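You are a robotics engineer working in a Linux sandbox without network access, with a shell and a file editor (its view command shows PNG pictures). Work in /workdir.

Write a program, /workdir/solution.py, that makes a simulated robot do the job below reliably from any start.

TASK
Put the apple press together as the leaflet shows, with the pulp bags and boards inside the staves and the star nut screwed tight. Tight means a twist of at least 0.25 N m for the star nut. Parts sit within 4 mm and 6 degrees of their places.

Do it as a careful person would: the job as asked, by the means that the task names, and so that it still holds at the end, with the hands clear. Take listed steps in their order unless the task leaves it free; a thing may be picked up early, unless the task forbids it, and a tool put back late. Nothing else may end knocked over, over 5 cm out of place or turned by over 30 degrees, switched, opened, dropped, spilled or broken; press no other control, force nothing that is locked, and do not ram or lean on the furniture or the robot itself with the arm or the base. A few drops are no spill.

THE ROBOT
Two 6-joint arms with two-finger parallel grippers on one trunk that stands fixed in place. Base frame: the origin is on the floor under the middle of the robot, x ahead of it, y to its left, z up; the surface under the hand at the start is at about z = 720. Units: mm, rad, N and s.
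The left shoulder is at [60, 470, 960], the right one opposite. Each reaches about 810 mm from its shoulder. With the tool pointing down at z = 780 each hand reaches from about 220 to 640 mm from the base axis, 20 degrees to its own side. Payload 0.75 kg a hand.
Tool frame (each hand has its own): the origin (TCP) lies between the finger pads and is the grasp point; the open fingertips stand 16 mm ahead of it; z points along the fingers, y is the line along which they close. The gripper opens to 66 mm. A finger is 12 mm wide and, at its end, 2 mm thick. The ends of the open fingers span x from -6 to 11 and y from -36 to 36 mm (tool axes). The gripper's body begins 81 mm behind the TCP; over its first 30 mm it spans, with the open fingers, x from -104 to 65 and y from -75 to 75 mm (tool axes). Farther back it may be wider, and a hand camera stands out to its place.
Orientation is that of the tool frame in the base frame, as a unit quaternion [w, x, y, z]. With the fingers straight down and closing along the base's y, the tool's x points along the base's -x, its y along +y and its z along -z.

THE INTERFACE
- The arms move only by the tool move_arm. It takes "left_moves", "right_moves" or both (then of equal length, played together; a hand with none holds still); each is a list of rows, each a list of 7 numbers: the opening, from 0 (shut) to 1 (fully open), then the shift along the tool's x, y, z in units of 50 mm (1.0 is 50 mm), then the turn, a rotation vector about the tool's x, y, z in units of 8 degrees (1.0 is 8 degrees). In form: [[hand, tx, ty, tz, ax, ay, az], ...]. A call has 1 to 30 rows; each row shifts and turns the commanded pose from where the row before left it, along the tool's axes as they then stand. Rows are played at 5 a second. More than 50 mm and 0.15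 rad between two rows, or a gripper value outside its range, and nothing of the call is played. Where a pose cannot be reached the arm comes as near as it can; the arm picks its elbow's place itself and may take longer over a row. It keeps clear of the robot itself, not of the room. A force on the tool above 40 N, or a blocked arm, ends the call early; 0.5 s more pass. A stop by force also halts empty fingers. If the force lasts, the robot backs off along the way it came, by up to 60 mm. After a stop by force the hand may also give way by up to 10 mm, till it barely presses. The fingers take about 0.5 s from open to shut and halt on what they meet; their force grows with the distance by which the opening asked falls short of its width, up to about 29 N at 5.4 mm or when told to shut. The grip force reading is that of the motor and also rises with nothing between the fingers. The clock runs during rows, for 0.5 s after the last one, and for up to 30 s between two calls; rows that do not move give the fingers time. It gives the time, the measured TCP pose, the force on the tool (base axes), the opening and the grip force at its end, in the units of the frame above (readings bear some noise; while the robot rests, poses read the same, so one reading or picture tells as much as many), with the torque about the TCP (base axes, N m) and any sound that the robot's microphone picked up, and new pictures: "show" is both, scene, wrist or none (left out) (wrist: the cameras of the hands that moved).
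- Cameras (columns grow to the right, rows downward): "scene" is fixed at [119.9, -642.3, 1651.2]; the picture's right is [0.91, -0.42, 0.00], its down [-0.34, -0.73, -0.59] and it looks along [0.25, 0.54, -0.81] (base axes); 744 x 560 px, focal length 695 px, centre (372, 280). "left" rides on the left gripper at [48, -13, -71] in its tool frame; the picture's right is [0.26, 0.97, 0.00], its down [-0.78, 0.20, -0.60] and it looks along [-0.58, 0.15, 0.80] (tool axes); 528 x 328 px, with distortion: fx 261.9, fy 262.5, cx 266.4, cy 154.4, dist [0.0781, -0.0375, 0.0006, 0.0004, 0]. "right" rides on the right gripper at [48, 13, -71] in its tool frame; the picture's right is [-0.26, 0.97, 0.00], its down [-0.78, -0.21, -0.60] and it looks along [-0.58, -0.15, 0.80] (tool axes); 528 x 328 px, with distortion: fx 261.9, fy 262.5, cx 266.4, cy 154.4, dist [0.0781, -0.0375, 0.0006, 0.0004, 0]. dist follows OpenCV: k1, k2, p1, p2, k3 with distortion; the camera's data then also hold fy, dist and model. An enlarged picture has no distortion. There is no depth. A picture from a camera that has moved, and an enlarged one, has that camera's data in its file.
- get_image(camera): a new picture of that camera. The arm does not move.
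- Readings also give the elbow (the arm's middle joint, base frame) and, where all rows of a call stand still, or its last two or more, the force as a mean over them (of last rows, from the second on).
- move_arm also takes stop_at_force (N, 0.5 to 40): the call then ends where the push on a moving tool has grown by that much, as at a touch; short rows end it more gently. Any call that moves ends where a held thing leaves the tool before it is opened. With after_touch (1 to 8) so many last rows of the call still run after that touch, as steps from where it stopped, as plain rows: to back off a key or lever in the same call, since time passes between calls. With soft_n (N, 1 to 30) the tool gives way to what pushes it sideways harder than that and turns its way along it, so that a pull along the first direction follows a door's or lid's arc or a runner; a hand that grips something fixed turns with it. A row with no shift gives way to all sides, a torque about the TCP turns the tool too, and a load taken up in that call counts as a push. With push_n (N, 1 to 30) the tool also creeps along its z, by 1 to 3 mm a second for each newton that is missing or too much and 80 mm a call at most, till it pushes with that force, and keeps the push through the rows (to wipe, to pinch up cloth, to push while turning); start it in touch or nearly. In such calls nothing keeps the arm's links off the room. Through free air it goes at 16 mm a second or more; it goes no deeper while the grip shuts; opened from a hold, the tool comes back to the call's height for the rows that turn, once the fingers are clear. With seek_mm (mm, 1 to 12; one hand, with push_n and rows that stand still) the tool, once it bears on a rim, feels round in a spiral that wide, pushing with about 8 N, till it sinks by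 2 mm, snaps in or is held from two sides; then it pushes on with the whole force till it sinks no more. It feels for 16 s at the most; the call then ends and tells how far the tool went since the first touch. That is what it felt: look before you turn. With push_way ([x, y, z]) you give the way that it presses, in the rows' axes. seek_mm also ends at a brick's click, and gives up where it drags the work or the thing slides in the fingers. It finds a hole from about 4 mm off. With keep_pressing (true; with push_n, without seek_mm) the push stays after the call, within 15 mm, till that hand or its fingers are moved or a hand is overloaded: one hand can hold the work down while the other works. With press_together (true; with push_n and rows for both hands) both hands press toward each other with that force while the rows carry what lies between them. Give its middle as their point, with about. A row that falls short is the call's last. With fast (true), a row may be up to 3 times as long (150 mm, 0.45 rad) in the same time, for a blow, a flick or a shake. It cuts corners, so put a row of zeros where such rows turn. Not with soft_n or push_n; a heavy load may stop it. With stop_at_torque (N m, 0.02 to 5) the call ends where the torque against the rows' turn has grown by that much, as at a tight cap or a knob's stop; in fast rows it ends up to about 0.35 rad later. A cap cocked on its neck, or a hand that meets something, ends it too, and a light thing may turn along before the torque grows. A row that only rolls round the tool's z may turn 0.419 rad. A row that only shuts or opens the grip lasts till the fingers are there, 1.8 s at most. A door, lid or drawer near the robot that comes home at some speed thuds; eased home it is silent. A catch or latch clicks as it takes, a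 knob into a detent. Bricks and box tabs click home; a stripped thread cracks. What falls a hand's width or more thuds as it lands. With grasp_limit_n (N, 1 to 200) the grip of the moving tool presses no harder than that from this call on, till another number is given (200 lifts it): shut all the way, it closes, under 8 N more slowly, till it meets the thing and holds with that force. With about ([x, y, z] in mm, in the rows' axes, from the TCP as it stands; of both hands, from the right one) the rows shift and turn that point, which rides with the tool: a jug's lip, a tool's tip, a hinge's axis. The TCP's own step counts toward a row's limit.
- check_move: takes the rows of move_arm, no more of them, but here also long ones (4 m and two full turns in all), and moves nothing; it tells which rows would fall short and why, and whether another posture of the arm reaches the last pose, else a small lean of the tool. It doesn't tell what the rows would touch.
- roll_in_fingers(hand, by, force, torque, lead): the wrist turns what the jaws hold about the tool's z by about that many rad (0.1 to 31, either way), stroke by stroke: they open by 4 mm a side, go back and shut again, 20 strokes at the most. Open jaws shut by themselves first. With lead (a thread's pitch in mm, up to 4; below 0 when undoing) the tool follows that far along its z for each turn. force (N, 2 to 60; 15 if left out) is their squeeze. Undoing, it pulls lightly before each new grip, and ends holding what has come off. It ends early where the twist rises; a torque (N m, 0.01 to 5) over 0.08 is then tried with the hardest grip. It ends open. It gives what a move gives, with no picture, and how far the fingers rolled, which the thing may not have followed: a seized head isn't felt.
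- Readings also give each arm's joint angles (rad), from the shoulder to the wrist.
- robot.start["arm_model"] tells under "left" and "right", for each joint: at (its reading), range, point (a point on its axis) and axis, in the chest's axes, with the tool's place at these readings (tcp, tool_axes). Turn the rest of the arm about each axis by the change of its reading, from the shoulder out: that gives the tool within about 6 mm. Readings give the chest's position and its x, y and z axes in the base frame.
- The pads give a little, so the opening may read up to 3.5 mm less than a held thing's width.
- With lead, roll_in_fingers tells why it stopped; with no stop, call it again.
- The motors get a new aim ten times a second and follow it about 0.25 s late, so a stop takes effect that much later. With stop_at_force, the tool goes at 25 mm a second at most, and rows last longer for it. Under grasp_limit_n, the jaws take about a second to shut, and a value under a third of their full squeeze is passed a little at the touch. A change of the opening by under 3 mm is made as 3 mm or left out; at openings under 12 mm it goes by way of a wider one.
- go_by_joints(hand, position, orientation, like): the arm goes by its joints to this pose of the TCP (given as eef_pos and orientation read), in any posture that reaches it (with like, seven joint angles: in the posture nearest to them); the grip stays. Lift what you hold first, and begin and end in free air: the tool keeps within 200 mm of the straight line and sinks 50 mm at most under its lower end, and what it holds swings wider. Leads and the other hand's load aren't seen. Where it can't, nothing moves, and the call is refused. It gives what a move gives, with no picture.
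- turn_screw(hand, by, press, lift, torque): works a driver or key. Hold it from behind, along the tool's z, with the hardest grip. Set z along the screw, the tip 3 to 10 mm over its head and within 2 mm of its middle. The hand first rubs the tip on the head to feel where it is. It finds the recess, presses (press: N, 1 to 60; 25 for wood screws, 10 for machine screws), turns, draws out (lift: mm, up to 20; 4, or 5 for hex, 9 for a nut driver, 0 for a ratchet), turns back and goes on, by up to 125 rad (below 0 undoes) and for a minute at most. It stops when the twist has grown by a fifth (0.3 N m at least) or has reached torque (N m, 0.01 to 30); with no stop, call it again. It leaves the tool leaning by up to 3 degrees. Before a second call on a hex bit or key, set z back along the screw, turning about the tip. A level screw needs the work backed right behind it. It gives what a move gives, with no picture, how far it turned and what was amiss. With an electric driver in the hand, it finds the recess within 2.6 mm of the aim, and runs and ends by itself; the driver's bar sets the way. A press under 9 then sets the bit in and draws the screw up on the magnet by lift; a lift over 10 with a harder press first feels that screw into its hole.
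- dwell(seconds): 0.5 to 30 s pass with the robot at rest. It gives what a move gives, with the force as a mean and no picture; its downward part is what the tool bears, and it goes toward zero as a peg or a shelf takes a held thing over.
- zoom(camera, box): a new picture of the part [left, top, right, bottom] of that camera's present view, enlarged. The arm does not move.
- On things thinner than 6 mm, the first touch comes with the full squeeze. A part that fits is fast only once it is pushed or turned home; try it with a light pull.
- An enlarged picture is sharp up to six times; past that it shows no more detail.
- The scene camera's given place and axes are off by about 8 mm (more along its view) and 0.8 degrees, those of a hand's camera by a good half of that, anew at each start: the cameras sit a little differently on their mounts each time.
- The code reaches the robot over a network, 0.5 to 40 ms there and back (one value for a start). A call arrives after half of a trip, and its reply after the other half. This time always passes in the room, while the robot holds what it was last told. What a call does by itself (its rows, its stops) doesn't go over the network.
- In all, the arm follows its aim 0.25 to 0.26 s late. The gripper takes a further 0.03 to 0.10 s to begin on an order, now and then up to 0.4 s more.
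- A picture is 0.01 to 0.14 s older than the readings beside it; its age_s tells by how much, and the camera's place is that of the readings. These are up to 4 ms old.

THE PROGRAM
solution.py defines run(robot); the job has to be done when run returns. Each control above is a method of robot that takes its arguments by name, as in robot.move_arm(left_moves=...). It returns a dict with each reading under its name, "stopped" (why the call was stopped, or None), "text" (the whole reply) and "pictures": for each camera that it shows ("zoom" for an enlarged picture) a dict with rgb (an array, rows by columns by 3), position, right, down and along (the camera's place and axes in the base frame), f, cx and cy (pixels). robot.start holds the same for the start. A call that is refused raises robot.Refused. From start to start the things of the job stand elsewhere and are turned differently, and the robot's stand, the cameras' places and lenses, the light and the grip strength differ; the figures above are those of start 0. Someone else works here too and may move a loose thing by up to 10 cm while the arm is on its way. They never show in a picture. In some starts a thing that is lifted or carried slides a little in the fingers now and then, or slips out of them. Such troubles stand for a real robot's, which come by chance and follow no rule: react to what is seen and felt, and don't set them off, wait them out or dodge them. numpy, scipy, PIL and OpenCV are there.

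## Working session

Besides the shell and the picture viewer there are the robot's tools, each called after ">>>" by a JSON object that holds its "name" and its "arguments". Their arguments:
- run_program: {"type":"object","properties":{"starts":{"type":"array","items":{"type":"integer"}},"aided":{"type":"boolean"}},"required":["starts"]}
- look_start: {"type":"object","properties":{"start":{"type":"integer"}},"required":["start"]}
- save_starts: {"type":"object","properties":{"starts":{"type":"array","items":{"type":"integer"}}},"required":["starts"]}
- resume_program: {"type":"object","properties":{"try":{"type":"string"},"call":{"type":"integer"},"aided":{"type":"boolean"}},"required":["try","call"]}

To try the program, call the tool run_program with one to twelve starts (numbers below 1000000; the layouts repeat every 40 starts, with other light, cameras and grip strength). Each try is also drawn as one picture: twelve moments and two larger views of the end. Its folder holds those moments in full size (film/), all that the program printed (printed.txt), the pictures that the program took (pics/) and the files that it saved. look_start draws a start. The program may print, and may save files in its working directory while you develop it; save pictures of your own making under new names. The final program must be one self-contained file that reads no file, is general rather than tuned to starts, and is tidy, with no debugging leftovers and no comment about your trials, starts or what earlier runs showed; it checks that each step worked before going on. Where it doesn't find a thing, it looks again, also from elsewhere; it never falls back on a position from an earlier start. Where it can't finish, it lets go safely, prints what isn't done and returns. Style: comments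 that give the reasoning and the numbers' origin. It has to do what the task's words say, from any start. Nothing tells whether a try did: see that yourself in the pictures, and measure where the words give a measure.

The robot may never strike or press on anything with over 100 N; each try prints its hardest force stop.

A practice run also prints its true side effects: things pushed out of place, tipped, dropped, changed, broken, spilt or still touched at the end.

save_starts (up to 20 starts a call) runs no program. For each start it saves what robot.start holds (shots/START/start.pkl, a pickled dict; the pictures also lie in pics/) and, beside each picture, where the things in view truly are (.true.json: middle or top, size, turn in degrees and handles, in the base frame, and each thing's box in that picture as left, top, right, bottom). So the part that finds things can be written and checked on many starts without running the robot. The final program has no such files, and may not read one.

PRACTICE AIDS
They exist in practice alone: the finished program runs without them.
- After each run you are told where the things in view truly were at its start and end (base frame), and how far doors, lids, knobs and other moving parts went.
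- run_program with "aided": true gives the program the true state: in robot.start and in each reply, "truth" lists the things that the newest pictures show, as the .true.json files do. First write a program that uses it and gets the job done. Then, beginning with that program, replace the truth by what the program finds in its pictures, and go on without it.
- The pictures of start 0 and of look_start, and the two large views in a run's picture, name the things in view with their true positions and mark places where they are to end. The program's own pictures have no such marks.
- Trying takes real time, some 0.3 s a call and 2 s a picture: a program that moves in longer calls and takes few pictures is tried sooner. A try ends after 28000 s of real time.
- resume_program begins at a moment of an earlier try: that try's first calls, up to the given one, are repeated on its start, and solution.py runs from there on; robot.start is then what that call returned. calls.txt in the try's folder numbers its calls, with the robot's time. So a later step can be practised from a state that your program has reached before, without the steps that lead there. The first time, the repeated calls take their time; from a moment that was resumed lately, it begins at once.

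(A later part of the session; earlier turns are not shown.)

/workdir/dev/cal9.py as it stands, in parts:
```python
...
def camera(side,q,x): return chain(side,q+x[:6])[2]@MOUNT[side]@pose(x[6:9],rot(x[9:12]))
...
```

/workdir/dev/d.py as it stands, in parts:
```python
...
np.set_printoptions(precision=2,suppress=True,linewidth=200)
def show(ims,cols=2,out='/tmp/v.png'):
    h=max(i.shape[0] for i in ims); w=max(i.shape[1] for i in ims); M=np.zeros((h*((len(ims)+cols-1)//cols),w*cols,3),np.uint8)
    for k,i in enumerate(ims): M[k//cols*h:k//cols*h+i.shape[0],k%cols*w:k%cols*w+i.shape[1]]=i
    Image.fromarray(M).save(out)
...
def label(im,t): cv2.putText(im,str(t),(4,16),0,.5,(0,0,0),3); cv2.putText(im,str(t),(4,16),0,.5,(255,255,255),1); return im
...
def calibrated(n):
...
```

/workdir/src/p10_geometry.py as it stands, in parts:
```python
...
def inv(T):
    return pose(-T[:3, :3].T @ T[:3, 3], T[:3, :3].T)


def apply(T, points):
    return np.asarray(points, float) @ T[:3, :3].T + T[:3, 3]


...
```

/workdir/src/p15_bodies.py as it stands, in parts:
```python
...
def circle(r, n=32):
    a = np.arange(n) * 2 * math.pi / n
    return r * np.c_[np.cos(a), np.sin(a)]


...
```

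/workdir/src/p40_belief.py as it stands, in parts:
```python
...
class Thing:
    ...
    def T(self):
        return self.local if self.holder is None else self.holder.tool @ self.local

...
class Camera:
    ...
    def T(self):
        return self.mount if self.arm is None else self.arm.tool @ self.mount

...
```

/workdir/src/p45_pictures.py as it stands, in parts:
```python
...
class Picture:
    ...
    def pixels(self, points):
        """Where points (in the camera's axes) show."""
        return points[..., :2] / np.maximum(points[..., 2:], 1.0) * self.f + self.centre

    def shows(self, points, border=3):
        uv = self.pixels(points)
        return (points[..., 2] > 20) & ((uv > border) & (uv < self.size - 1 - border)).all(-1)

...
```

>>> {"name": "run_program", "arguments": {"starts": [0,1,4,7,15]}}

```text
start 0: the program ran to its end; ended at 175 s after 99 calls; force stops 0; side effects: none; picture: runs/014_start0/film.png
truly, at the start (base frame, mm): apple press pan middle [442.0, -40.0, 810.0], turned -90.0 degrees; oak stave middle [329.0, 339.0, 789.0], turned -88.0 degrees; oak stave middle [330.0, 295.0, 789.0], turned -88.0 degrees; oak stave middle [332.0, 251.0, 789.0], turned -88.0 degrees; oak stave middle [334.0, 207.0, 789.0], turned -88.0 degrees; oak stave middle [335.0, 163.0, 789.0], turned -88.0 degrees; oak stave middle [337.0, 119.0, 789.0], turned -88.0 degrees; oak stave middle [391.0, 341.0, 789.0], turned -88.0 degrees; oak stave middle [392.0, 297.0, 789.0], turned -88.0 degrees; oak stave middle [394.0, 253.0, 789.0], turned -88.0 degrees; oak stave middle [396.0, 209.0, 789.0], turned -88.0 degrees; oak stave middle [397.0, 165.0, 789.0], turned -88.0 degrees; oak stave middle [399.0, 121.0, 789.0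], turned -88.0 degrees; basket hoop middle [513.0, 311.0, 751.0], turned 115.0 degrees; pulp bag middle [328.0, -243.0, 771.0], turned -90.0 degrees; half-round pressing board middle [521.0, -243.0, 737.0], turned -90.0 degrees
truly, at the end (base frame, mm): apple press pan middle [442.0, -40.0, 810.0], turned -90.0 degrees; oak stave middle [329.0, 339.0, 789.0], turned -88.0 degrees; oak stave middle [330.0, 295.0, 789.0], turned -88.0 degrees; oak stave middle [332.0, 251.0, 789.0], turned -88.0 degrees; oak stave middle [334.0, 207.0, 789.0], turned -88.0 degrees; oak stave middle [335.0, 163.0, 789.0], turned -88.0 degrees; oak stave middle [337.0, 119.0, 789.0], turned -88.0 degrees; oak stave middle [391.0, 341.0, 789.0], turned -88.0 degrees; oak stave middle [392.0, 297.0, 789.0], turned -88.0 degrees; oak stave middle [394.0, 253.0, 789.0], turned -88.0 degrees; oak stave middle [396.0, 209.0, 789.0], turned -88.0 degrees; oak stave middle [397.0, 165.0, 789.0], turned -88.0 degrees; oak stave middle [399.0, 121.0, 789.0], turned -88.0 degrees; basket hoop middle [513.0, 311.0, 751.0], turned 115.0 degrees; pulp bag middle [328.0, -243.0, 771.0], turned -90.0 degrees; half-round pressing board middle [521.0, -243.0, 737.0], turned -90.0 degrees
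calls 99 real 203 cpu 40

start 1: the program ran to its end; ended at 174 s after 100 calls; force stops 0; side effects: none; picture: runs/014_start1/film.png
truly, at the start (base frame, mm): apple press pan middle [526.0, 7.0, 810.0], turned -86.0 degrees; oak stave middle [395.0, 393.0, 789.0], turned -89.0 degrees; oak stave middle [396.0, 349.0, 789.0], turned -89.0 degrees; oak stave middle [396.0, 305.0, 789.0], turned -89.0 degrees; oak stave middle [397.0, 261.0, 789.0], turned -89.0 degrees; oak stave middle [398.0, 217.0, 789.0], turned -89.0 degrees; oak stave middle [398.0, 173.0, 789.0], turned -89.0 degrees; oak stave middle [457.0, 394.0, 789.0], turned -89.0 degrees; oak stave middle [458.0, 350.0, 789.0], turned -89.0 degrees; oak stave middle [458.0, 306.0, 789.0], turned -89.0 degrees; oak stave middle [459.0, 262.0, 789.0], turned -89.0 degrees; oak stave middle [460.0, 218.0, 789.0], turned -89.0 degrees; oak stave middle [460.0, 174.0, 789.0], turned -89.0 degrees; basket hoop middle [568.0, 348.0, 751.0], turned 94.0 degrees; pulp bag middle [349.0, -199.0, 771.0], turned -55.0 degrees; half-round pressing board middle [571.0, -193.0, 737.0], turned -90.0 degrees
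truly, at the end (base frame, mm): apple press pan middle [526.0, 7.0, 810.0], turned -86.0 degrees; oak stave middle [395.0, 393.0, 789.0], turned -89.0 degrees; oak stave middle [396.0, 349.0, 789.0], turned -89.0 degrees; oak stave middle [396.0, 305.0, 789.0], turned -89.0 degrees; oak stave middle [397.0, 261.0, 789.0], turned -89.0 degrees; oak stave middle [398.0, 217.0, 789.0], turned -89.0 degrees; oak stave middle [398.0, 173.0, 789.0], turned -89.0 degrees; oak stave middle [457.0, 394.0, 789.0], turned -89.0 degrees; oak stave middle [458.0, 350.0, 789.0], turned -89.0 degrees; oak stave middle [458.0, 306.0, 789.0], turned -89.0 degrees; oak stave middle [459.0, 262.0, 789.0], turned -89.0 degrees; oak stave middle [460.0, 218.0, 789.0], turned -89.0 degrees; oak stave middle [460.0, 174.0, 789.0], turned -89.0 degrees; basket hoop middle [568.0, 348.0, 751.0], turned 94.0 degrees; pulp bag middle [349.0, -199.0, 771.0], turned -55.0 degrees; half-round pressing board middle [571.0, -193.0, 737.0], turned -90.0 degrees
calls 100 real 208 cpu 45

start 4: the program ran to its end; ended at 163 s after 95 calls; force stops 0; side effects: none; picture: runs/014_start4/film.png
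truly, at the start (base frame, mm): apple press pan middle [432.0, -140.0, 810.0], turned -80.0 degrees; oak stave middle [323.0, 248.0, 789.0], turned -93.0 degrees; oak stave middle [321.0, 204.0, 789.0], turned -93.0 degrees; oak stave middle [319.0, 160.0, 789.0], turned -93.0 degrees; oak stave middle [316.0, 116.0, 789.0], turned -93.0 degrees; oak stave middle [314.0, 72.0, 789.0], turned -93.0 degrees; oak stave middle [311.0, 28.0, 789.0], turned -93.0 degrees; oak stave middle [385.0, 245.0, 789.0], turned -93.0 degrees; oak stave middle [383.0, 201.0, 789.0], turned -93.0 degrees; oak stave middle [380.0, 157.0, 789.0], turned -93.0 degrees; oak stave middle [378.0, 113.0, 789.0], turned -93.0 degrees; oak stave middle [376.0, 69.0, 789.0], turned -93.0 degrees; oak stave middle [373.0, 25.0, 789.0], turned -93.0 degrees; basket hoop middle [498.0, 156.0, 751.0], turned 98.0 degrees; pulp bag middle [328.0, -345.0, 771.0], turned -90.0 degrees; half-round pressing board middle [500.0, -326.0, 737.0], turned -69.0 degrees
truly, at the end (base frame, mm): apple press pan middle [432.0, -140.0, 810.0], turned -80.0 degrees; oak stave middle [323.0, 248.0, 789.0], turned -93.0 degrees; oak stave middle [321.0, 204.0, 789.0], turned -93.0 degrees; oak stave middle [319.0, 160.0, 789.0], turned -93.0 degrees; oak stave middle [316.0, 116.0, 789.0], turned -93.0 degrees; oak stave middle [314.0, 72.0, 789.0], turned -93.0 degrees; oak stave middle [311.0, 28.0, 789.0], turned -93.0 degrees; oak stave middle [385.0, 245.0, 789.0], turned -93.0 degrees; oak stave middle [383.0, 201.0, 789.0], turned -93.0 degrees; oak stave middle [380.0, 157.0, 789.0], turned -93.0 degrees; oak stave middle [378.0, 113.0, 789.0], turned -93.0 degrees; oak stave middle [376.0, 69.0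, 789.0], turned -93.0 degrees; oak stave middle [373.0, 25.0, 789.0], turned -93.0 degrees; basket hoop middle [498.0, 156.0, 751.0], turned 98.0 degrees; pulp bag middle [328.0, -345.0, 771.0], turned -90.0 degrees; half-round pressing board middle [500.0, -326.0, 737.0], turned -69.0 degrees
calls 95 real 194 cpu 41

start 7: the program ran to its end; ended at 173 s after 103 calls; force stops 0; side effects: none; picture: runs/014_start7/film.png
truly, at the start (base frame, mm): apple press pan middle [475.0, 73.0, 810.0], turned -85.0 degrees; oak stave middle [372.0, 440.0, 789.0], turned -90.0 degrees; oak stave middle [372.0, 396.0, 789.0], turned -90.0 degrees; oak stave middle [372.0, 352.0, 789.0], turned -90.0 degrees; oak stave middle [372.0, 308.0, 789.0], turned -90.0 degrees; oak stave middle [372.0, 264.0, 789.0], turned -90.0 degrees; oak stave middle [372.0, 220.0, 789.0], turned -90.0 degrees; oak stave middle [434.0, 440.0, 789.0], turned -90.0 degrees; oak stave middle [434.0, 352.0, 789.0], turned -90.0 degrees; oak stave middle [434.0, 308.0, 789.0], turned -90.0 degrees; oak stave middle [434.0, 264.0, 789.0], turned -90.0 degrees; oak stave middle [434.0, 220.0, 789.0], turned -90.0 degrees; basket hoop middle [555.0, 407.0, 751.0], turned 18.0 degrees; pulp bag middle [351.0, -83.0, 771.0], turned 0.0 degrees; half-round pressing board middle [574.0, -142.0, 737.0], turned -87.0 degrees; pulp bag middle [367.0, -427.0, 741.0], turned 18.0 degrees
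truly, at the end (base frame, mm): apple press pan middle [475.0, 73.0, 810.0], turned -85.0 degrees; oak stave middle [372.0, 440.0, 789.0], turned -90.0 degrees; oak stave middle [372.0, 396.0, 789.0], turned -90.0 degrees; oak stave middle [372.0, 352.0, 789.0], turned -90.0 degrees; oak stave middle [372.0, 308.0, 789.0], turned -90.0 degrees; oak stave middle [372.0, 264.0, 789.0], turned -90.0 degrees; oak stave middle [372.0, 220.0, 789.0], turned -90.0 degrees; oak stave middle [434.0, 440.0, 789.0], turned -90.0 degrees; oak stave middle [434.0, 396.0, 789.0], turned -90.0 degrees; oak stave middle [434.0, 352.0, 789.0], turned -90.0 degrees; oak stave middle [434.0, 308.0, 789.0], turned -90.0 degrees; oak stave middle [434.0, 264.0, 789.0], turned -90.0 degrees; oak stave middle [434.0, 220.0, 789.0], turned -90.0 degrees; basket hoop middle [555.0, 407.0, 751.0], turned 18.0 degrees; pulp bag middle [351.0, -83.0, 771.0], turned 0.0 degrees; half-round pressing board middle [574.0, -142.0, 737.0], turned -87.0 degrees
calls 103 real 211 cpu 47

start 15: the program ran to its end; ended at 280 s after 176 calls; force stops 0; side effects: none; picture: runs/014_start15/film.png
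truly, at the start (base frame, mm): apple press pan middle [376.0, -32.0, 810.0], turned -95.0 degrees; oak stave middle [255.0, 337.0, 789.0], turned -87.0 degrees; oak stave middle [257.0, 293.0, 789.0], turned -87.0 degrees; oak stave middle [259.0, 249.0, 789.0], turned -87.0 degrees; oak stave middle [261.0, 205.0, 789.0], turned -87.0 degrees; oak stave middle [264.0, 161.0, 789.0], turned -87.0 degrees; oak stave middle [266.0, 117.0, 789.0], turned -87.0 degrees; oak stave middle [317.0, 340.0, 789.0], turned -87.0 degrees; oak stave middle [319.0, 296.0, 789.0], turned -87.0 degrees; oak stave middle [321.0, 252.0, 789.0], turned -87.0 degrees; oak stave middle [323.0, 208.0, 789.0], turned -87.0 degrees; oak stave middle [325.0, 164.0, 789.0], turned -87.0 degrees; oak stave middle [327.0, 120.0, 789.0], turned -87.0 degrees; basket hoop middle [437.0, 292.0, 751.0], turned -160.0 degrees; pulp bag middle [264.0, -113.0, 742.0], turned -4.0 degrees; half-round pressing board middle [454.0, -219.0, 737.0], turned -171.0 degrees
truly, at the end (base frame, mm): apple press pan middle [376.0, -32.0, 810.0], turned -95.0 degrees; oak stave middle [255.0, 337.0, 789.0], turned -87.0 degrees; oak stave middle [264.0, 161.0, 789.0], turned -87.0 degrees; oak stave middle [266.0, 117.0, 789.0], turned -87.0 degrees; oak stave middle [317.0, 340.0, 789.0], turned -87.0 degrees; oak stave middle [319.0, 296.0, 789.0], turned -87.0 degrees; oak stave middle [321.0, 252.0, 789.0], turned -87.0 degrees; oak stave middle [323.0, 208.0, 789.0], turned -87.0 degrees; oak stave middle [325.0, 164.0, 789.0], turned -87.0 degrees; oak stave middle [327.0, 120.0, 789.0], turned -87.0 degrees; basket hoop middle [437.0, 292.0, 751.0], turned -160.0 degrees; pulp bag middle [264.0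, -113.0, 742.0], turned -4.0 degrees; half-round pressing board middle [454.0, -219.0, 737.0], turned -171.0 degrees; pulp bag middle [279.0, -379.0, 771.0], turned -88.0 degrees; half-round pressing board middle [502.0, -426.0, 737.0], turned 153.0 degrees; round pressing block middle [273.0, -270.0, 743.0], turned 168.0 degrees
FAILED
calls 176 real 280 cpu 49
```

```bash
cd /workdir; for n in 0 1 4 7; do echo "== $n"; sed -n '/CHECKPOINT/,$p' runs/014_start$n/log.txt | cut -c12- | grep -v "leaflet\|work board" ; done; echo; grep -v "  fit" runs/014_start15/log.txt | cut -c1-170 | head -50;  grep "  fit" runs/014_start0/log.txt | cut -c1-130
```

```text
== 0
CHECKPOINT surveyed
pan [450.98 -38.93 821.95] z 719.95 lean 0.04 yaw -89.85
rack's board [359.98 229.3  733.52] z 728.52 lean 0.09 yaw 2.26
hoop [510.   311.96 750.92] z 728.42 lean 0.36 yaw 108.34
bag [ 298.08 -379.03  771.03] z 728.51 lean 1.73 yaw -23.16
bag [ 325.77 -244.34  769.88] z 727.35 lean 0.27 yaw -89.86
block [ 411.72 -195.    741.8 ] z 727.55 lean 0.29 yaw 0.15
nut [ 440.29 -433.18  739.1 ] z 725.10 lean 1.31 yaw -6.59
washer [ 293.62 -149.74  725.15] z 719.15 lean 0.37 yaw 0.25
board [ 600.68 -386.57  731.36] z 723.57 lean 6.50 yaw 10.41
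board [ 520.4  -242.02  735.85] z 727.74 lean 0.37 yaw -89.94
left off [-0.38 -0.02  0.19  0.48  1.06  0.06] base [ 0.73 -0.23  0.24] cast [-0.06  0.05]
right off [ 0.15 -0.04  0.37 -0.42  0.68  0.66] base [ 1.74  0.78 -1.16] cast [-0.02  0.03]
== 1
CHECKPOINT surveyed
pan [532.02   0.3  822.01] z 720.01 lean 0.04 yaw -87.07
rack's board [426.91 278.15 733.48] z 728.48 lean 0.16 yaw 0.04
hoop [566.79 340.99 750.76] z 728.26 lean 0.68 yaw 92.50
bag [ 367.3  -323.96  768.78] z 726.54 lean 2.67 yaw -46.62
bag [ 342.05 -202.95  770.24] z 727.65 lean 0.90 yaw -56.05
block [ 444.   -173.12  742.94] z 728.69 lean 0.87 yaw 0.33
nut [ 481.56 -466.46  732.46] z 718.47 lean 1.78 yaw 10.64
washer [ 469.28 -265.41  734.09] z 728.09 lean 0.98 yaw -0.23
board [ 654.66 -244.27  730.87] z 722.75 lean 0.69 yaw -70.76
board [ 563.56 -201.03  736.54] z 727.53 lean 1.94 yaw -91.25
left off [-0.05 -0.16  0.2   2.78 -0.29 -0.39] base [ 1.32  1.44 -2.24] cast [-0.04  0.03]
right off [-0.48 -0.82  0.57 -0.1   2.44 -0.15] base [-0.71 -1.76 -0.97] cast [-0.01  0.01]
== 4
CHECKPOINT surveyed
pan [ 441.93 -136.05  821.98] z 719.98 lean 0.05 yaw -79.31
rack's board [347.44 136.6  733.93] z 728.93 lean 0.11 yaw -2.72
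hoop [498.09 157.26 754.58] z 732.09 lean 1.75 yaw 4.98
bag [ 328.14 -344.27  770.69] z 728.33 lean 0.59 yaw -89.66
bag [ 330.39 -477.69  770.59] z 727.98 lean 0.43 yaw -89.72
block [ 402.47 -338.75  741.54] z 727.29 lean 0.69 yaw 0.74
nut [ 431.15 -573.04  738.47] z 730.39 lean 54.76 yaw -0.98
washer [ 427.65 -410.21  733.31] z 727.31 lean 1.44 yaw -0.54
board [ 619.17 -444.68  730.21] z 722.87 lean 1.45 yaw 151.07
board [ 500.35 -323.7   735.08] z 726.30 lean 1.57 yaw -69.06
left off [-0.73 -0.74 -0.04  1.75  0.99  6.04] base [ 1.3   0.82 -4.09] cast [-0.05  0.05]
right off [ 0.45  0.62 -0.73 -0.24  0.9   3.29] base [ 1.13 -0.81 -0.12] cast [-0.02  0.01]
== 7
CHECKPOINT surveyed
pan [488.78  70.45 821.97] z 719.97 lean 0.04 yaw -85.38
rack's board [408.54 326.29 733.55] z 728.55 lean 0.01 yaw -0.37
hoop [562.11 403.43 752.09] z 729.59 lean 0.29 yaw 6.88
bag [ 365.76 -430.1   740.97] z 711.82 lean 90.45 yaw 17.16
bag [352.55 -86.83 771.59] z 728.97 lean 0.47 yaw -0.94
block [ 481.71 -110.65  741.19] z 726.94 lean 0.39 yaw 0.63
nut [ 479.13 -382.6   736.78] z 728.52 lean 53.83 yaw 21.13
washer [ 483.05 -217.6   733.9 ] z 727.90 lean 0.90 yaw 0.76
board [ 366.69 -238.31  734.71] z 727.52 lean 1.63 yaw -18.12
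board [ 575.21 -146.64  736.13] z 727.57 lean 1.41 yaw -87.98
left off [-0.07  0.1  -0.55  1.38 -1.01  1.11] base [-0.17  0.7  -1.54] cast [ 0.04 -0.02]
right off [-0.05  0.28 -0.02 -1.87  0.53 -1.64] base [0.18 0.79 1.42] cast [0.   0.02]

  38    69 candidates leaflet 0.76 (689,-110) l0 | 0.30 (852,-231) l0 | 0.26 (860,-137) l0 | 0.22 (703,-222) l0
  68     0 cover 15
  68     0 candidates rack 0.49 (299,185) l0 | 0.47 (294,273) l0 | 0.13 (227,228) l0 | 0.04 (565,-685) l0
  68     0 candidates work board 0.66 (379,-309) l0 | 0.41 (286,-311) l0 | 0.30 (476,-304) l0 | 0.29 (558,-302) l0 | 0.08 (282,-241) l0
  68     0 candidates hoop 0.54 (442,293) l1 | 0.51 (442,295) l2
  68     0 candidates bag 0.62 (280,-380) l0 | 0.27 (296,-398) l87 | 0.18 (269,-112) l91 | 0.12 (563,492) l92 | 0.06 (564,485) l5
  68     0 candidates block 0.50 (275,-270) l1 | 0.26 (254,122) l89 | 0.23 (280,-281) l93 | 0.22 (190,408) l99 | 0.16 (251,159) l88
  68     0 candidates nut 0.60 (375,-493) l1 | 0.44 (375,-493) l179 | 0.23 (374,-497) l44 | 0.08 (218,272) l86 | 0.07 (217,297) l88
  68     0 candidates washer 0.70 (399,-301) l2 | 0.05 (730,-315) l1 | 0.01 (719,-312) l2 | -0.00 (677,-304) l2
  68     0 candidates board 0.58 (505,-427) l2 | 0.42 (459,-218) l1 | 0.22 (475,302) l1 | 0.21 (474,282) l4 | 0.17 (260,141) l2
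  96     0 confirm ['hoop', 'bag', 'block', 'nut', 'washer', 'board', 'board'] false: []
 128     0 cover 16
 128     0 candidates bag 0.46 (254,-112) l88 | 0.27 (260,-111) l89 | 0.25 (299,-393) l89 | 0.07 (271,-104) l4
 134     0 confirm ['bag'] false: ['bag']
 164     0 cover 15
 164     0 candidates bag 0.32 (250,-113) l90 | 0.22 (242,-106) l88 | 0.12 (610,465) l1
 170     0 confirm ['bag'] false: ['bag']
 176     0 confirm ['bag'] false: ['bag']
 176     0 Traceback (most recent call last):
  File "solution.py", line 1804, in run
    c.survey(); checkpoint(c,'surveyed')
    ~~~~~~~~^^
  File "solution.py", line 1728, in survey
    raise Stuck("not found: " + ", ".join(lost))
<run_path>.Stuck: not found: bag

 176     0 pan [386.25 -31.99 822.  ] z 720.00 lean 0.06 yaw -94.38
 176     0 leaflet [ 688.75 -110.03  849.22] z 720.70 lean 0.10 yaw -11.45
 176     0 rack's board [296.26 228.77 733.7 ] z 728.70 lean 0.06 yaw 2.75
 176     0 work board [ 379.31 -309.36  724.36] z 719.86 lean 0.00 yaw 1.89
 176     0 hoop [437.36 292.82 751.34] z 728.84 lean 0.68 yaw 151.69
 176     0 bag [ 276.83 -377.88  773.06] z 731.42 lean 1.64 yaw -87.81
 176     0 block [ 271.75 -270.67  742.33] z 728.08 lean 0.14 yaw -0.53
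 176     0 nut [ 373.   -493.12  731.09] z 717.09 lean 0.43 yaw -5.12
 176     0 washer [ 394.72 -301.1   732.78] z 726.78 lean 1.32 yaw -0.01
 176     0 board [ 501.81 -427.39  735.18] z 727.48 lean 0.60 yaw 153.18
 176     0 board [ 453.52 -218.95  734.33] z 725.54 lean 2.28 yaw -170.94
 176     0 left off [ 0.2  -0.24 -0.4  -0.56 -1.35 -3.41] base [-5.83  0.4  -3.84] cast [-0.07  0.08]
 176     0 right off [-0.86 -0.07  0.59  2.37 -1.1   3.72] base [-1.86 -1.23 -2.43] cast [-0.02  0.02]
   8     0   fit 1 pan r like 0.68 score 0.79 col 0.83 n 1168 surp 1.1 moved [-10.91  -8.14  -0.  ] [ 0.   -0.    0.85]
  10     0   fit 2 pan r like 0.66 score 0.80 col 0.82 n 1172 surp 1.3 moved [-0.46  0.9  -0.  ] [ 0.    0.   -0.61]
  12     0   fit 3 pan r like 0.61 score 0.77 col 0.83 n 1071 surp 1.6 moved [-1.07  1.45  0.01] [-0.    0.    0.76]
  14     0   fit 4 pan r like 0.65 score 0.81 col 0.83 n 1177 surp 2.3 moved [ 0.18  1.1  -0.01] [0.   0.   0.12]
  16     0   fit 5 pan r like 0.64 score 0.80 col 0.81 n 1040 surp 1.3 moved [0.54 0.06 0.  ] [-0.   -0.    0.11]
  18     0   fit 6 pan r like 0.62 score 0.78 col 0.82 n 1186 surp 2.0 moved [-0.41  0.16  0.  ] [ 0.    0.   -0.03]
  22     0   fit 7 pan l like 0.70 score 0.81 col 0.83 n 1187 surp 1.5 moved [-0.71 -1.17  0.01] [ 0.   -0.    0.07]
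  24     0   fit 8 pan l like 0.69 score 0.80 col 0.82 n 1208 surp 2.0 moved [-2.24  3.17  0.  ] [0.   0.   0.29]
  26     0   fit 9 pan l like 0.61 score 0.80 col 0.75 n 1124 surp 1.9 moved [ 1.67 -1.14  0.01] [ 0.    0.   -0.23]
  28     0   fit 10 pan l like 0.65 score 0.80 col 0.84 n 1156 surp 1.2 moved [ 0.84 -0.13  0.  ] [ 0.    0.   -0.11]
  30     0   fit 11 pan l like 0.62 score 0.79 col 0.74 n 1100 surp 0.9 moved [ 0.16 -0.35 -0.01] [-0.    0.   -0.02]
  32     0   fit 12 pan l like 0.64 score 0.80 col 0.88 n 1120 surp 1.6 moved [ 0.01 -0.22 -0.01] [ 0.   -0.    0.01]
  33    65   fit 13 pan r like 0.69 score 0.80 col 0.84 n 1161 surp 0.6 moved [-0.53  0.07  0.  ] [ 0.   -0.    0.01]
  33    65   fit 14 pan r like 0.66 score 0.80 col 0.82 n 1172 surp 0.7 moved [-0.07 -0.35 -0.  ] [ 0.    0.   -0.14]
  33    65   fit 15 pan r like 0.61 score 0.77 col 0.83 n 1071 surp 0.9 moved [-0.22 -0.07  0.01] [-0.    0.    0.19]
  33    65   fit 16 pan r like 0.65 score 0.80 col 0.83 n 1178 surp 2.2 moved [ 0.39  0.86 -0.01] [0.   0.   0.07]
  33    65   fit 17 pan r like 0.64 score 0.80 col 0.81 n 1041 surp 1.1 moved [ 0.38 -0.12  0.  ] [-0.   -0.   -0.01]
  33    65   fit 18 pan r like 0.62 score 0.78 col 0.82 n 1186 surp 2.1 moved [ 0.02 -0.2   0.  ] [ 0.    0.   -0.09]
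  33    65   fit 19 pan l like 0.70 score 0.81 col 0.82 n 1189 surp 0.2 moved [-0.15  0.05  0.  ] [ 0.   -0.    0.02]
  33    65   fit 20 pan l like 0.69 score 0.80 col 0.82 n 1207 surp 1.2 moved [-0.34  1.03  0.  ] [0.   0.   0.04]
  33    65   fit 21 pan l like 0.61 score 0.80 col 0.75 n 1123 surp 1.8 moved [ 0.57 -0.44  0.01] [ 0.    0.   -0.09]
  33    65   fit 22 pan l like 0.65 score 0.80 col 0.84 n 1152 surp 0.8 moved [0.15 0.04 0.  ] [ 0.    0.   -0.02]
  33    65   fit 23 pan l like 0.62 score 0.78 col 0.75 n 1099 surp 1.0 moved [ 0.01 -0.49 -0.01] [-0.  0.  0.]
  33    65   fit 24 pan l like 0.64 score 0.80 col 0.88 n 1120 surp 1.7 moved [-0.01 -0.25 -0.01] [ 0.   -0.    0.01]
  41     0   fit 25 pan r like 0.00 score 0.00 col 0.00 n 0 surp 0.0 moved [0. 0. 0.] [0. 0. 0.]
  43     0   fit 26 pan r like 0.45 score 0.82 col 0.74 n 482 surp 1.7 moved [-0.02  0.2  -0.  ] [ 0.  0. -0.]
  45     0   fit 27 pan r like 0.00 score 0.00 col 0.00 n 0 surp 0.0 moved [0. 0. 0.] [0. 0. 0.]
  47     0   fit 28 pan r like 0.55 score 0.82 col 0.86 n 526 surp 1.5 moved [-0.3  -0.23  0.  ] [ 0.    0.   -0.03]
  49     0   fit 29 pan r like 0.54 score 0.81 col 0.79 n 727 surp 1.3 moved [-0.34 -0.27  0.  ] [ 0.    0.   -0.03]
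  51     0   fit 30 pan r like 0.00 score 0.00 col 0.00 n 0 surp 0.0 moved [0. 0. 0.] [0. 0. 0.]
  53     0   fit 31 pan r like 0.59 score 0.82 col 0.88 n 739 surp 2.1 moved [-0.16 -0.24  0.01] [ 0.    0.   -0.02]
  55     0   fit 32 pan r like 0.60 score 0.80 col 0.87 n 585 surp 2.0 moved [-0.3  -0.33  0.  ] [-0.    0.   -0.03]
  57     0   fit 33 pan r like 0.60 score 0.82 col 0.76 n 645 surp 2.8 moved [-0.49 -0.46  0.01] [ 0.    0.   -0.06]
  59     0   fit 34 pan l like 0.25 score 0.75 col 0.50 n 73 surp 1.2 moved [ 0.04 -0.42 -0.01] [-0.  0. -0.]
  61     0   fit 35 pan l like 0.00 score 0.00 col 0.00 n 0 surp 0.0 moved [0. 0. 0.] [0. 0. 0.]
  63     0   fit 36 pan l like 0.46 score 0.80 col 0.76 n 318 surp 0.8 moved [0.08 0.06 0.  ] [ 0.   -0.   -0.01]
  65     0   fit 37 pan l like 0.00 score 0.00 col 0.00 n 0 surp 0.0 moved [0. 0. 0.] [0. 0. 0.]
  67     0   fit 38 pan l like 0.43 score 0.78 col 0.69 n 80 surp 1.0 moved [ 0.19 -0.03  0.  ] [ 0.   -0.   -0.02]
  69     0   fit 39 pan l like 0.00 score 0.00 col 0.00 n 0 surp 0.0 moved [0. 0. 0.] [0. 0. 0.]
  71     0   fit 40 pan l like 0.52 score 0.78 col 0.68 n 268 surp 1.3 moved [-0.03 -0.09 -0.  ] [-0.    0.    0.01]
  73     0   fit 41 block r like 0.71 score 0.82 col 0.68 n 147 surp 1.2 moved [-1.81 -1.11  4.17] [-0.72  1.24  0.28]
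  74     0   fit 42 board r like 0.76 score 0.86 col 1.00 n 84 surp 0.6 moved [-0.14 -1.04  0.11] [-0.13  1.86  0.53]
  76     0   fit 43 nut r like 0.64 score 0.77 col 0.61 n 157 surp 1.0 moved [-2.99  0.59  0.99] [ 1.23  0.38 -1.25]
  77     0   fit 44 board r like 0.74 score 0.84 col 0.98 n 94 surp 1.0 moved [-0.36  0.39  0.85] [ 0.84  0.54 -0.1 ]
  79     0   fit 45 board r like 0.71 score 0.85 col 1.00 n 74 surp 1.0 moved [-0.21  0.1   0.42] [ 2.89  0.43 -1.44]
  81     0   fit 46 board r like 0.80 score 0.85 col 1.00 n 104 surp 2.0 moved [-0.46 -0.52 -0.43] [-1.71  1.83  0.19]
  83     0   fit 47 bag r like 0.68 score 0.82 col 0.58 n 126 surp 0.6 moved [-0.92 -0.33  1.82] [ 0.78  0.28 -0.55]
  84     0   fit 48 nut r like 0.75 score 0.85 col 1.00 n 119 surp 1.4 moved [-0.31  0.27  0.02] [-0.1   0.36  0.03]
  86     0   fit 49 bag r like 0.70 score 0.81 col 0.80 n 127 surp 1.3 moved [-0.34  0.54  3.66] [1.98 1.96 0.36]
  88     0   fit 50 bag r like 0.48 score 0.75 col 0.95 n 138 surp 2.3 moved [-0.77  0.11 -0.49] [-0.14 -0.11  0.07]
  89     0   fit 51 bag r like 0.59 score 0.72 col 0.86 n 146 surp 2.6 moved [ 0.45 -0.11  0.05] [-0.15 -0.32  0.49]
  91     0   fit 52 block r like 0.70 score 0.79 col 0.83 n 147 surp 2.6 moved [ 0.57  0.15 -0.28] [ 0.34 -0.61 -0.06]
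  93     0   fit 53 washer r like 0.60 score 0.76 col 0.99 n 106 surp 0.8 moved [-0.01  0.61 -1.46] [ 0.13 -2.51  0.52]
  95     0   fit 54 washer r like 0.55 score 0.71 col 0.80 n 106 surp 0.6 moved [ 0.05  0.02 -0.25] [ 0.11 -0.49 -0.24]
  97     0   fit 55 hoop l like 0.64 score 0.76 col 0.98 n 369 surp 0.7 moved [-0.73  2.05 -0.02] [0.5  0.68 1.71]
  99     0   fit 56 hoop l like 0.67 score 0.76 col 0.97 n 346 surp 1.2 moved [-0.06 -0.29  0.24] [-0.26  0.35  0.08]
```

```bash
cd /workdir; grep "fit.*bag" runs/014_start15/log.txt | cut -c1-130; cat > dev/dv.py <<'E'
# python dev/dv.py RUN glob [cols] [scale] -> /tmp/v.png montage of dbg pictures
import sys,glob,cv2,numpy as np,os
fs=[]
for g in sys.argv[2].split(','): fs+=sorted(glob.glob(f'/workdir/runs/{sys.argv[1]}/dbg/{g}*'))
cols=int(sys.argv[3]) if len(sys.argv)>3 else 3; sc=float(sys.argv[4]) if len(sys.argv)>4 else 1
w,h=int(528*sc),int(328*sc); M=np.zeros((h*((len(fs)+cols-1)//cols),w*cols,3),np.uint8)
for k,f in enumerate(fs):
    im=cv2.imread(f); s=min(w/im.shape[1],h/im.shape[0]); im=cv2.resize(im,None,fx=s,fy=s,interpolation=cv2.INTER_AREA if s<1 else cv2.INTER_CUBIC)[:h,:w]
    for c,t in(((0,0,0),3),((255,255,255),1)): cv2.putText(im,os.path.basename(f)[:-4],(4,16),0,.5,c,t)
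    M[k//cols*h:k//cols*h+im.shape[0],k%cols*w:k%cols*w+im.shape[1]]=im
cv2.imwrite('/tmp/v.png',M); print(len(fs))
E
python dev/dv.py 014_start15 '01[37]*bag' 3
```

```text
  78     0   fit 44 bag r like 0.60 score 0.78 col 0.85 n 101 surp 1.0 moved [-1.75  1.27  4.06] [-0.37  2.31 -0.25]
  80     0   fit 45 bag r like 0.11 score 0.63 col 0.91 n 136 surp 2.1 moved [ 0.6   0.01 -1.41] [ 0.02 -0.35 -0.16]
  83     0   fit 47 bag r like 0.50 score 0.75 col 0.73 n 114 surp 2.2 moved [-0.2   0.61 -0.66] [ 0.1  -0.25 -0.04]
 130     0   fit 71 bag r like 0.32 score 0.65 col 0.59 n 119 surp 3.7 moved [13.98  2.29 -3.1 ] [5.17 0.37 2.13]
 132     0   fit 72 bag r like 0.47 score 0.69 col 0.65 n 128 surp 6.5 moved [22.75 -0.77 12.64] [-5.   -0.8   0.55]
 134     0   fit 73 bag r like 0.23 score 0.42 col 0.58 n 108 surp 2.9 moved [ 0.7  -0.47  0.89] [-0.24 -0.62 -0.14]
 166     0   fit 89 bag r like 0.34 score 0.58 col 0.59 n 145 surp 2.0 moved [5.7  2.56 5.55] [ 4.23  1.52 -1.45]
 168     0   fit 90 bag r like 0.14 score 0.51 col 0.64 n 145 surp 3.1 moved [-0.85  0.98 -1.03] [-0.46  0.94  0.18]
 170     0   fit 91 bag r like 0.04 score 0.26 col 0.46 n 107 surp 0.7 moved [0.03 0.33 0.31] [ 0.1  -0.29  0.03]
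 172     0   fit 92 bag r like 0.11 score 0.49 col 0.52 n 146 surp 6.3 moved [20.11 -2.41  9.12] [  0.8  -10.01   0.45]
 174     0   fit 93 bag r like 0.37 score 0.59 col 0.67 n 123 surp 3.7 moved [8.84 0.34 1.45] [-1.66  5.41 -4.37]
 176     0   fit 94 bag r like 0.03 score 0.29 col 0.36 n 115 surp 1.8 moved [ 0.33 -0.91  0.46] [-0.33  0.04  0.01]
7
```

View /tmp/v.png

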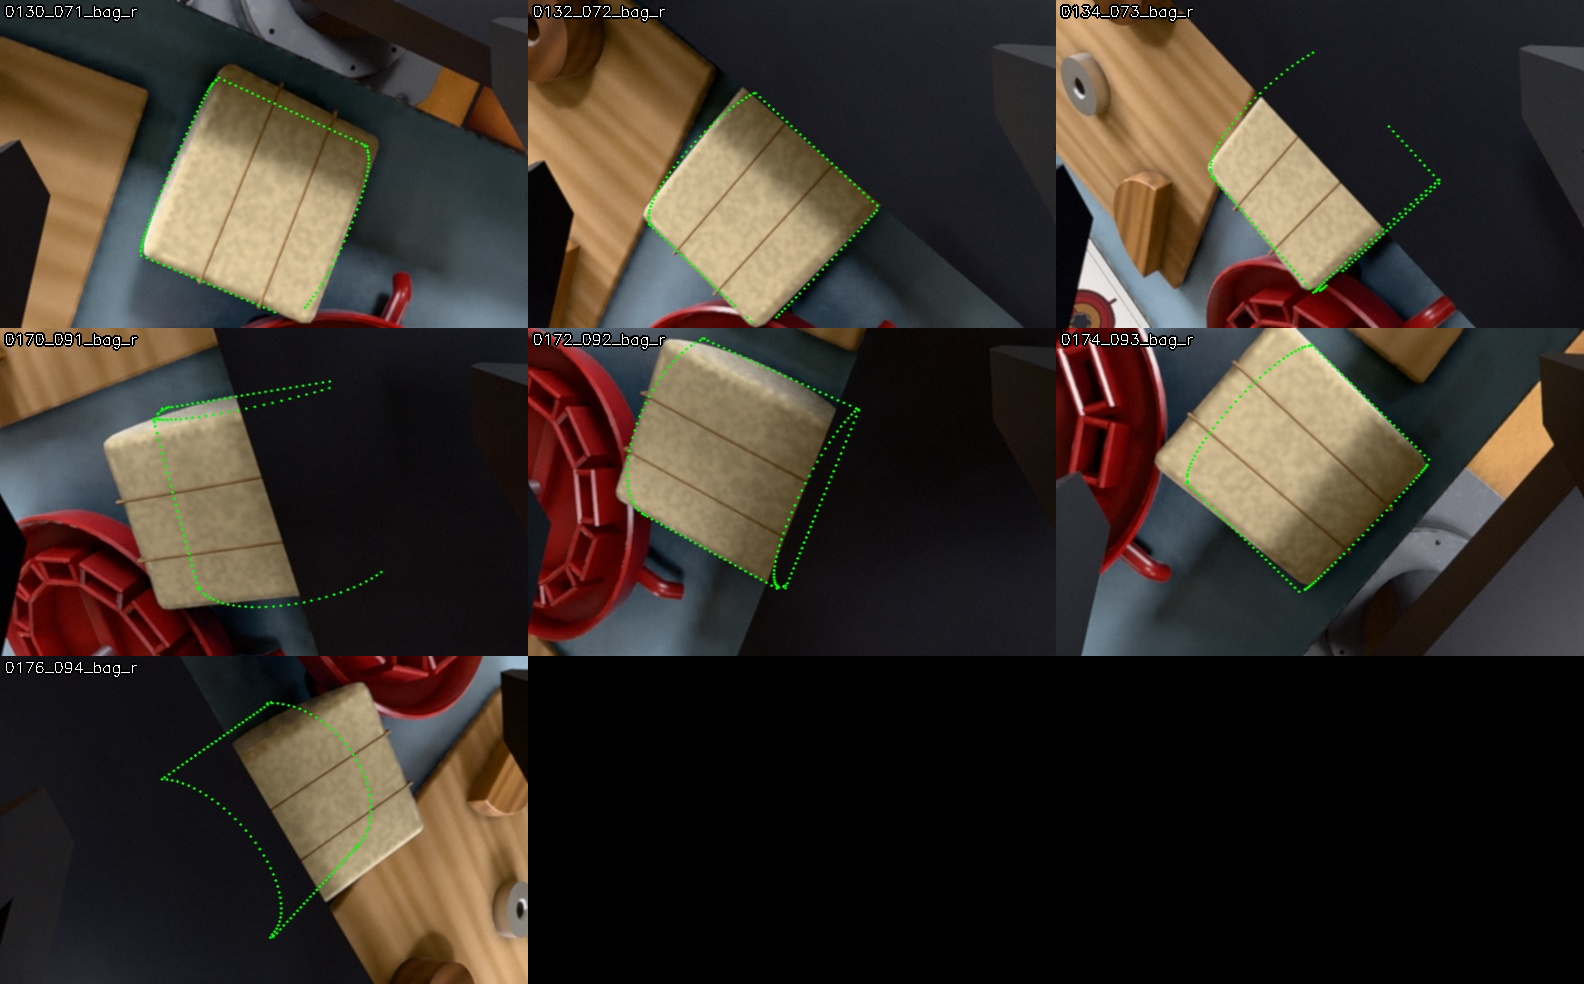

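```bash
cd /workdir; python - <<'E'
exec(open('/workdir/dev/d.py').read())
show([np.array(Image.open(f).convert('RGB')) for f in sorted(glob.glob('/workdir/runs/014_start15/dbg/008[03]*bag*'))+sorted(glob.glob('/workdir/runs/014_start4/dbg/*hoop*'))],2,'/tmp/w.png')
E
```

```text
(no output)
```

```bash
cd /workdir; cat > /tmp/st.py <<'E'
exec(open('/workdir/dev/d.py').read())
ims=[]
for n in (15,2,13):
    c,D,pics=calibrated(n); E=np.array([[150,y,835] for y in range(-600,600,10)]); k=0
    for p in sorted(pics,key=lambda p:-(p.camera.name!='scene')*p.shows(apply(inv(p.T),E)).sum())[:3]:
        im=p.rgb.copy(); im=(255*(im/255.)**.6).astype(np.uint8)
        for x,col in((150,(0,255,0)),(170,(255,255,0)),(190,(255,0,0))):
            for u in p.pixels(apply(inv(p.T),E+[x-150,0,0])): cv2.circle(im,tuple(int(v) for v in u.clip(-999,9999)),1,col,-1)
        ims.append(label(im[:328,:528].copy(),str(p.T[:3,3].round())))
show(ims,3)
E
python /tmp/st.py
```

```text
(no output)
```

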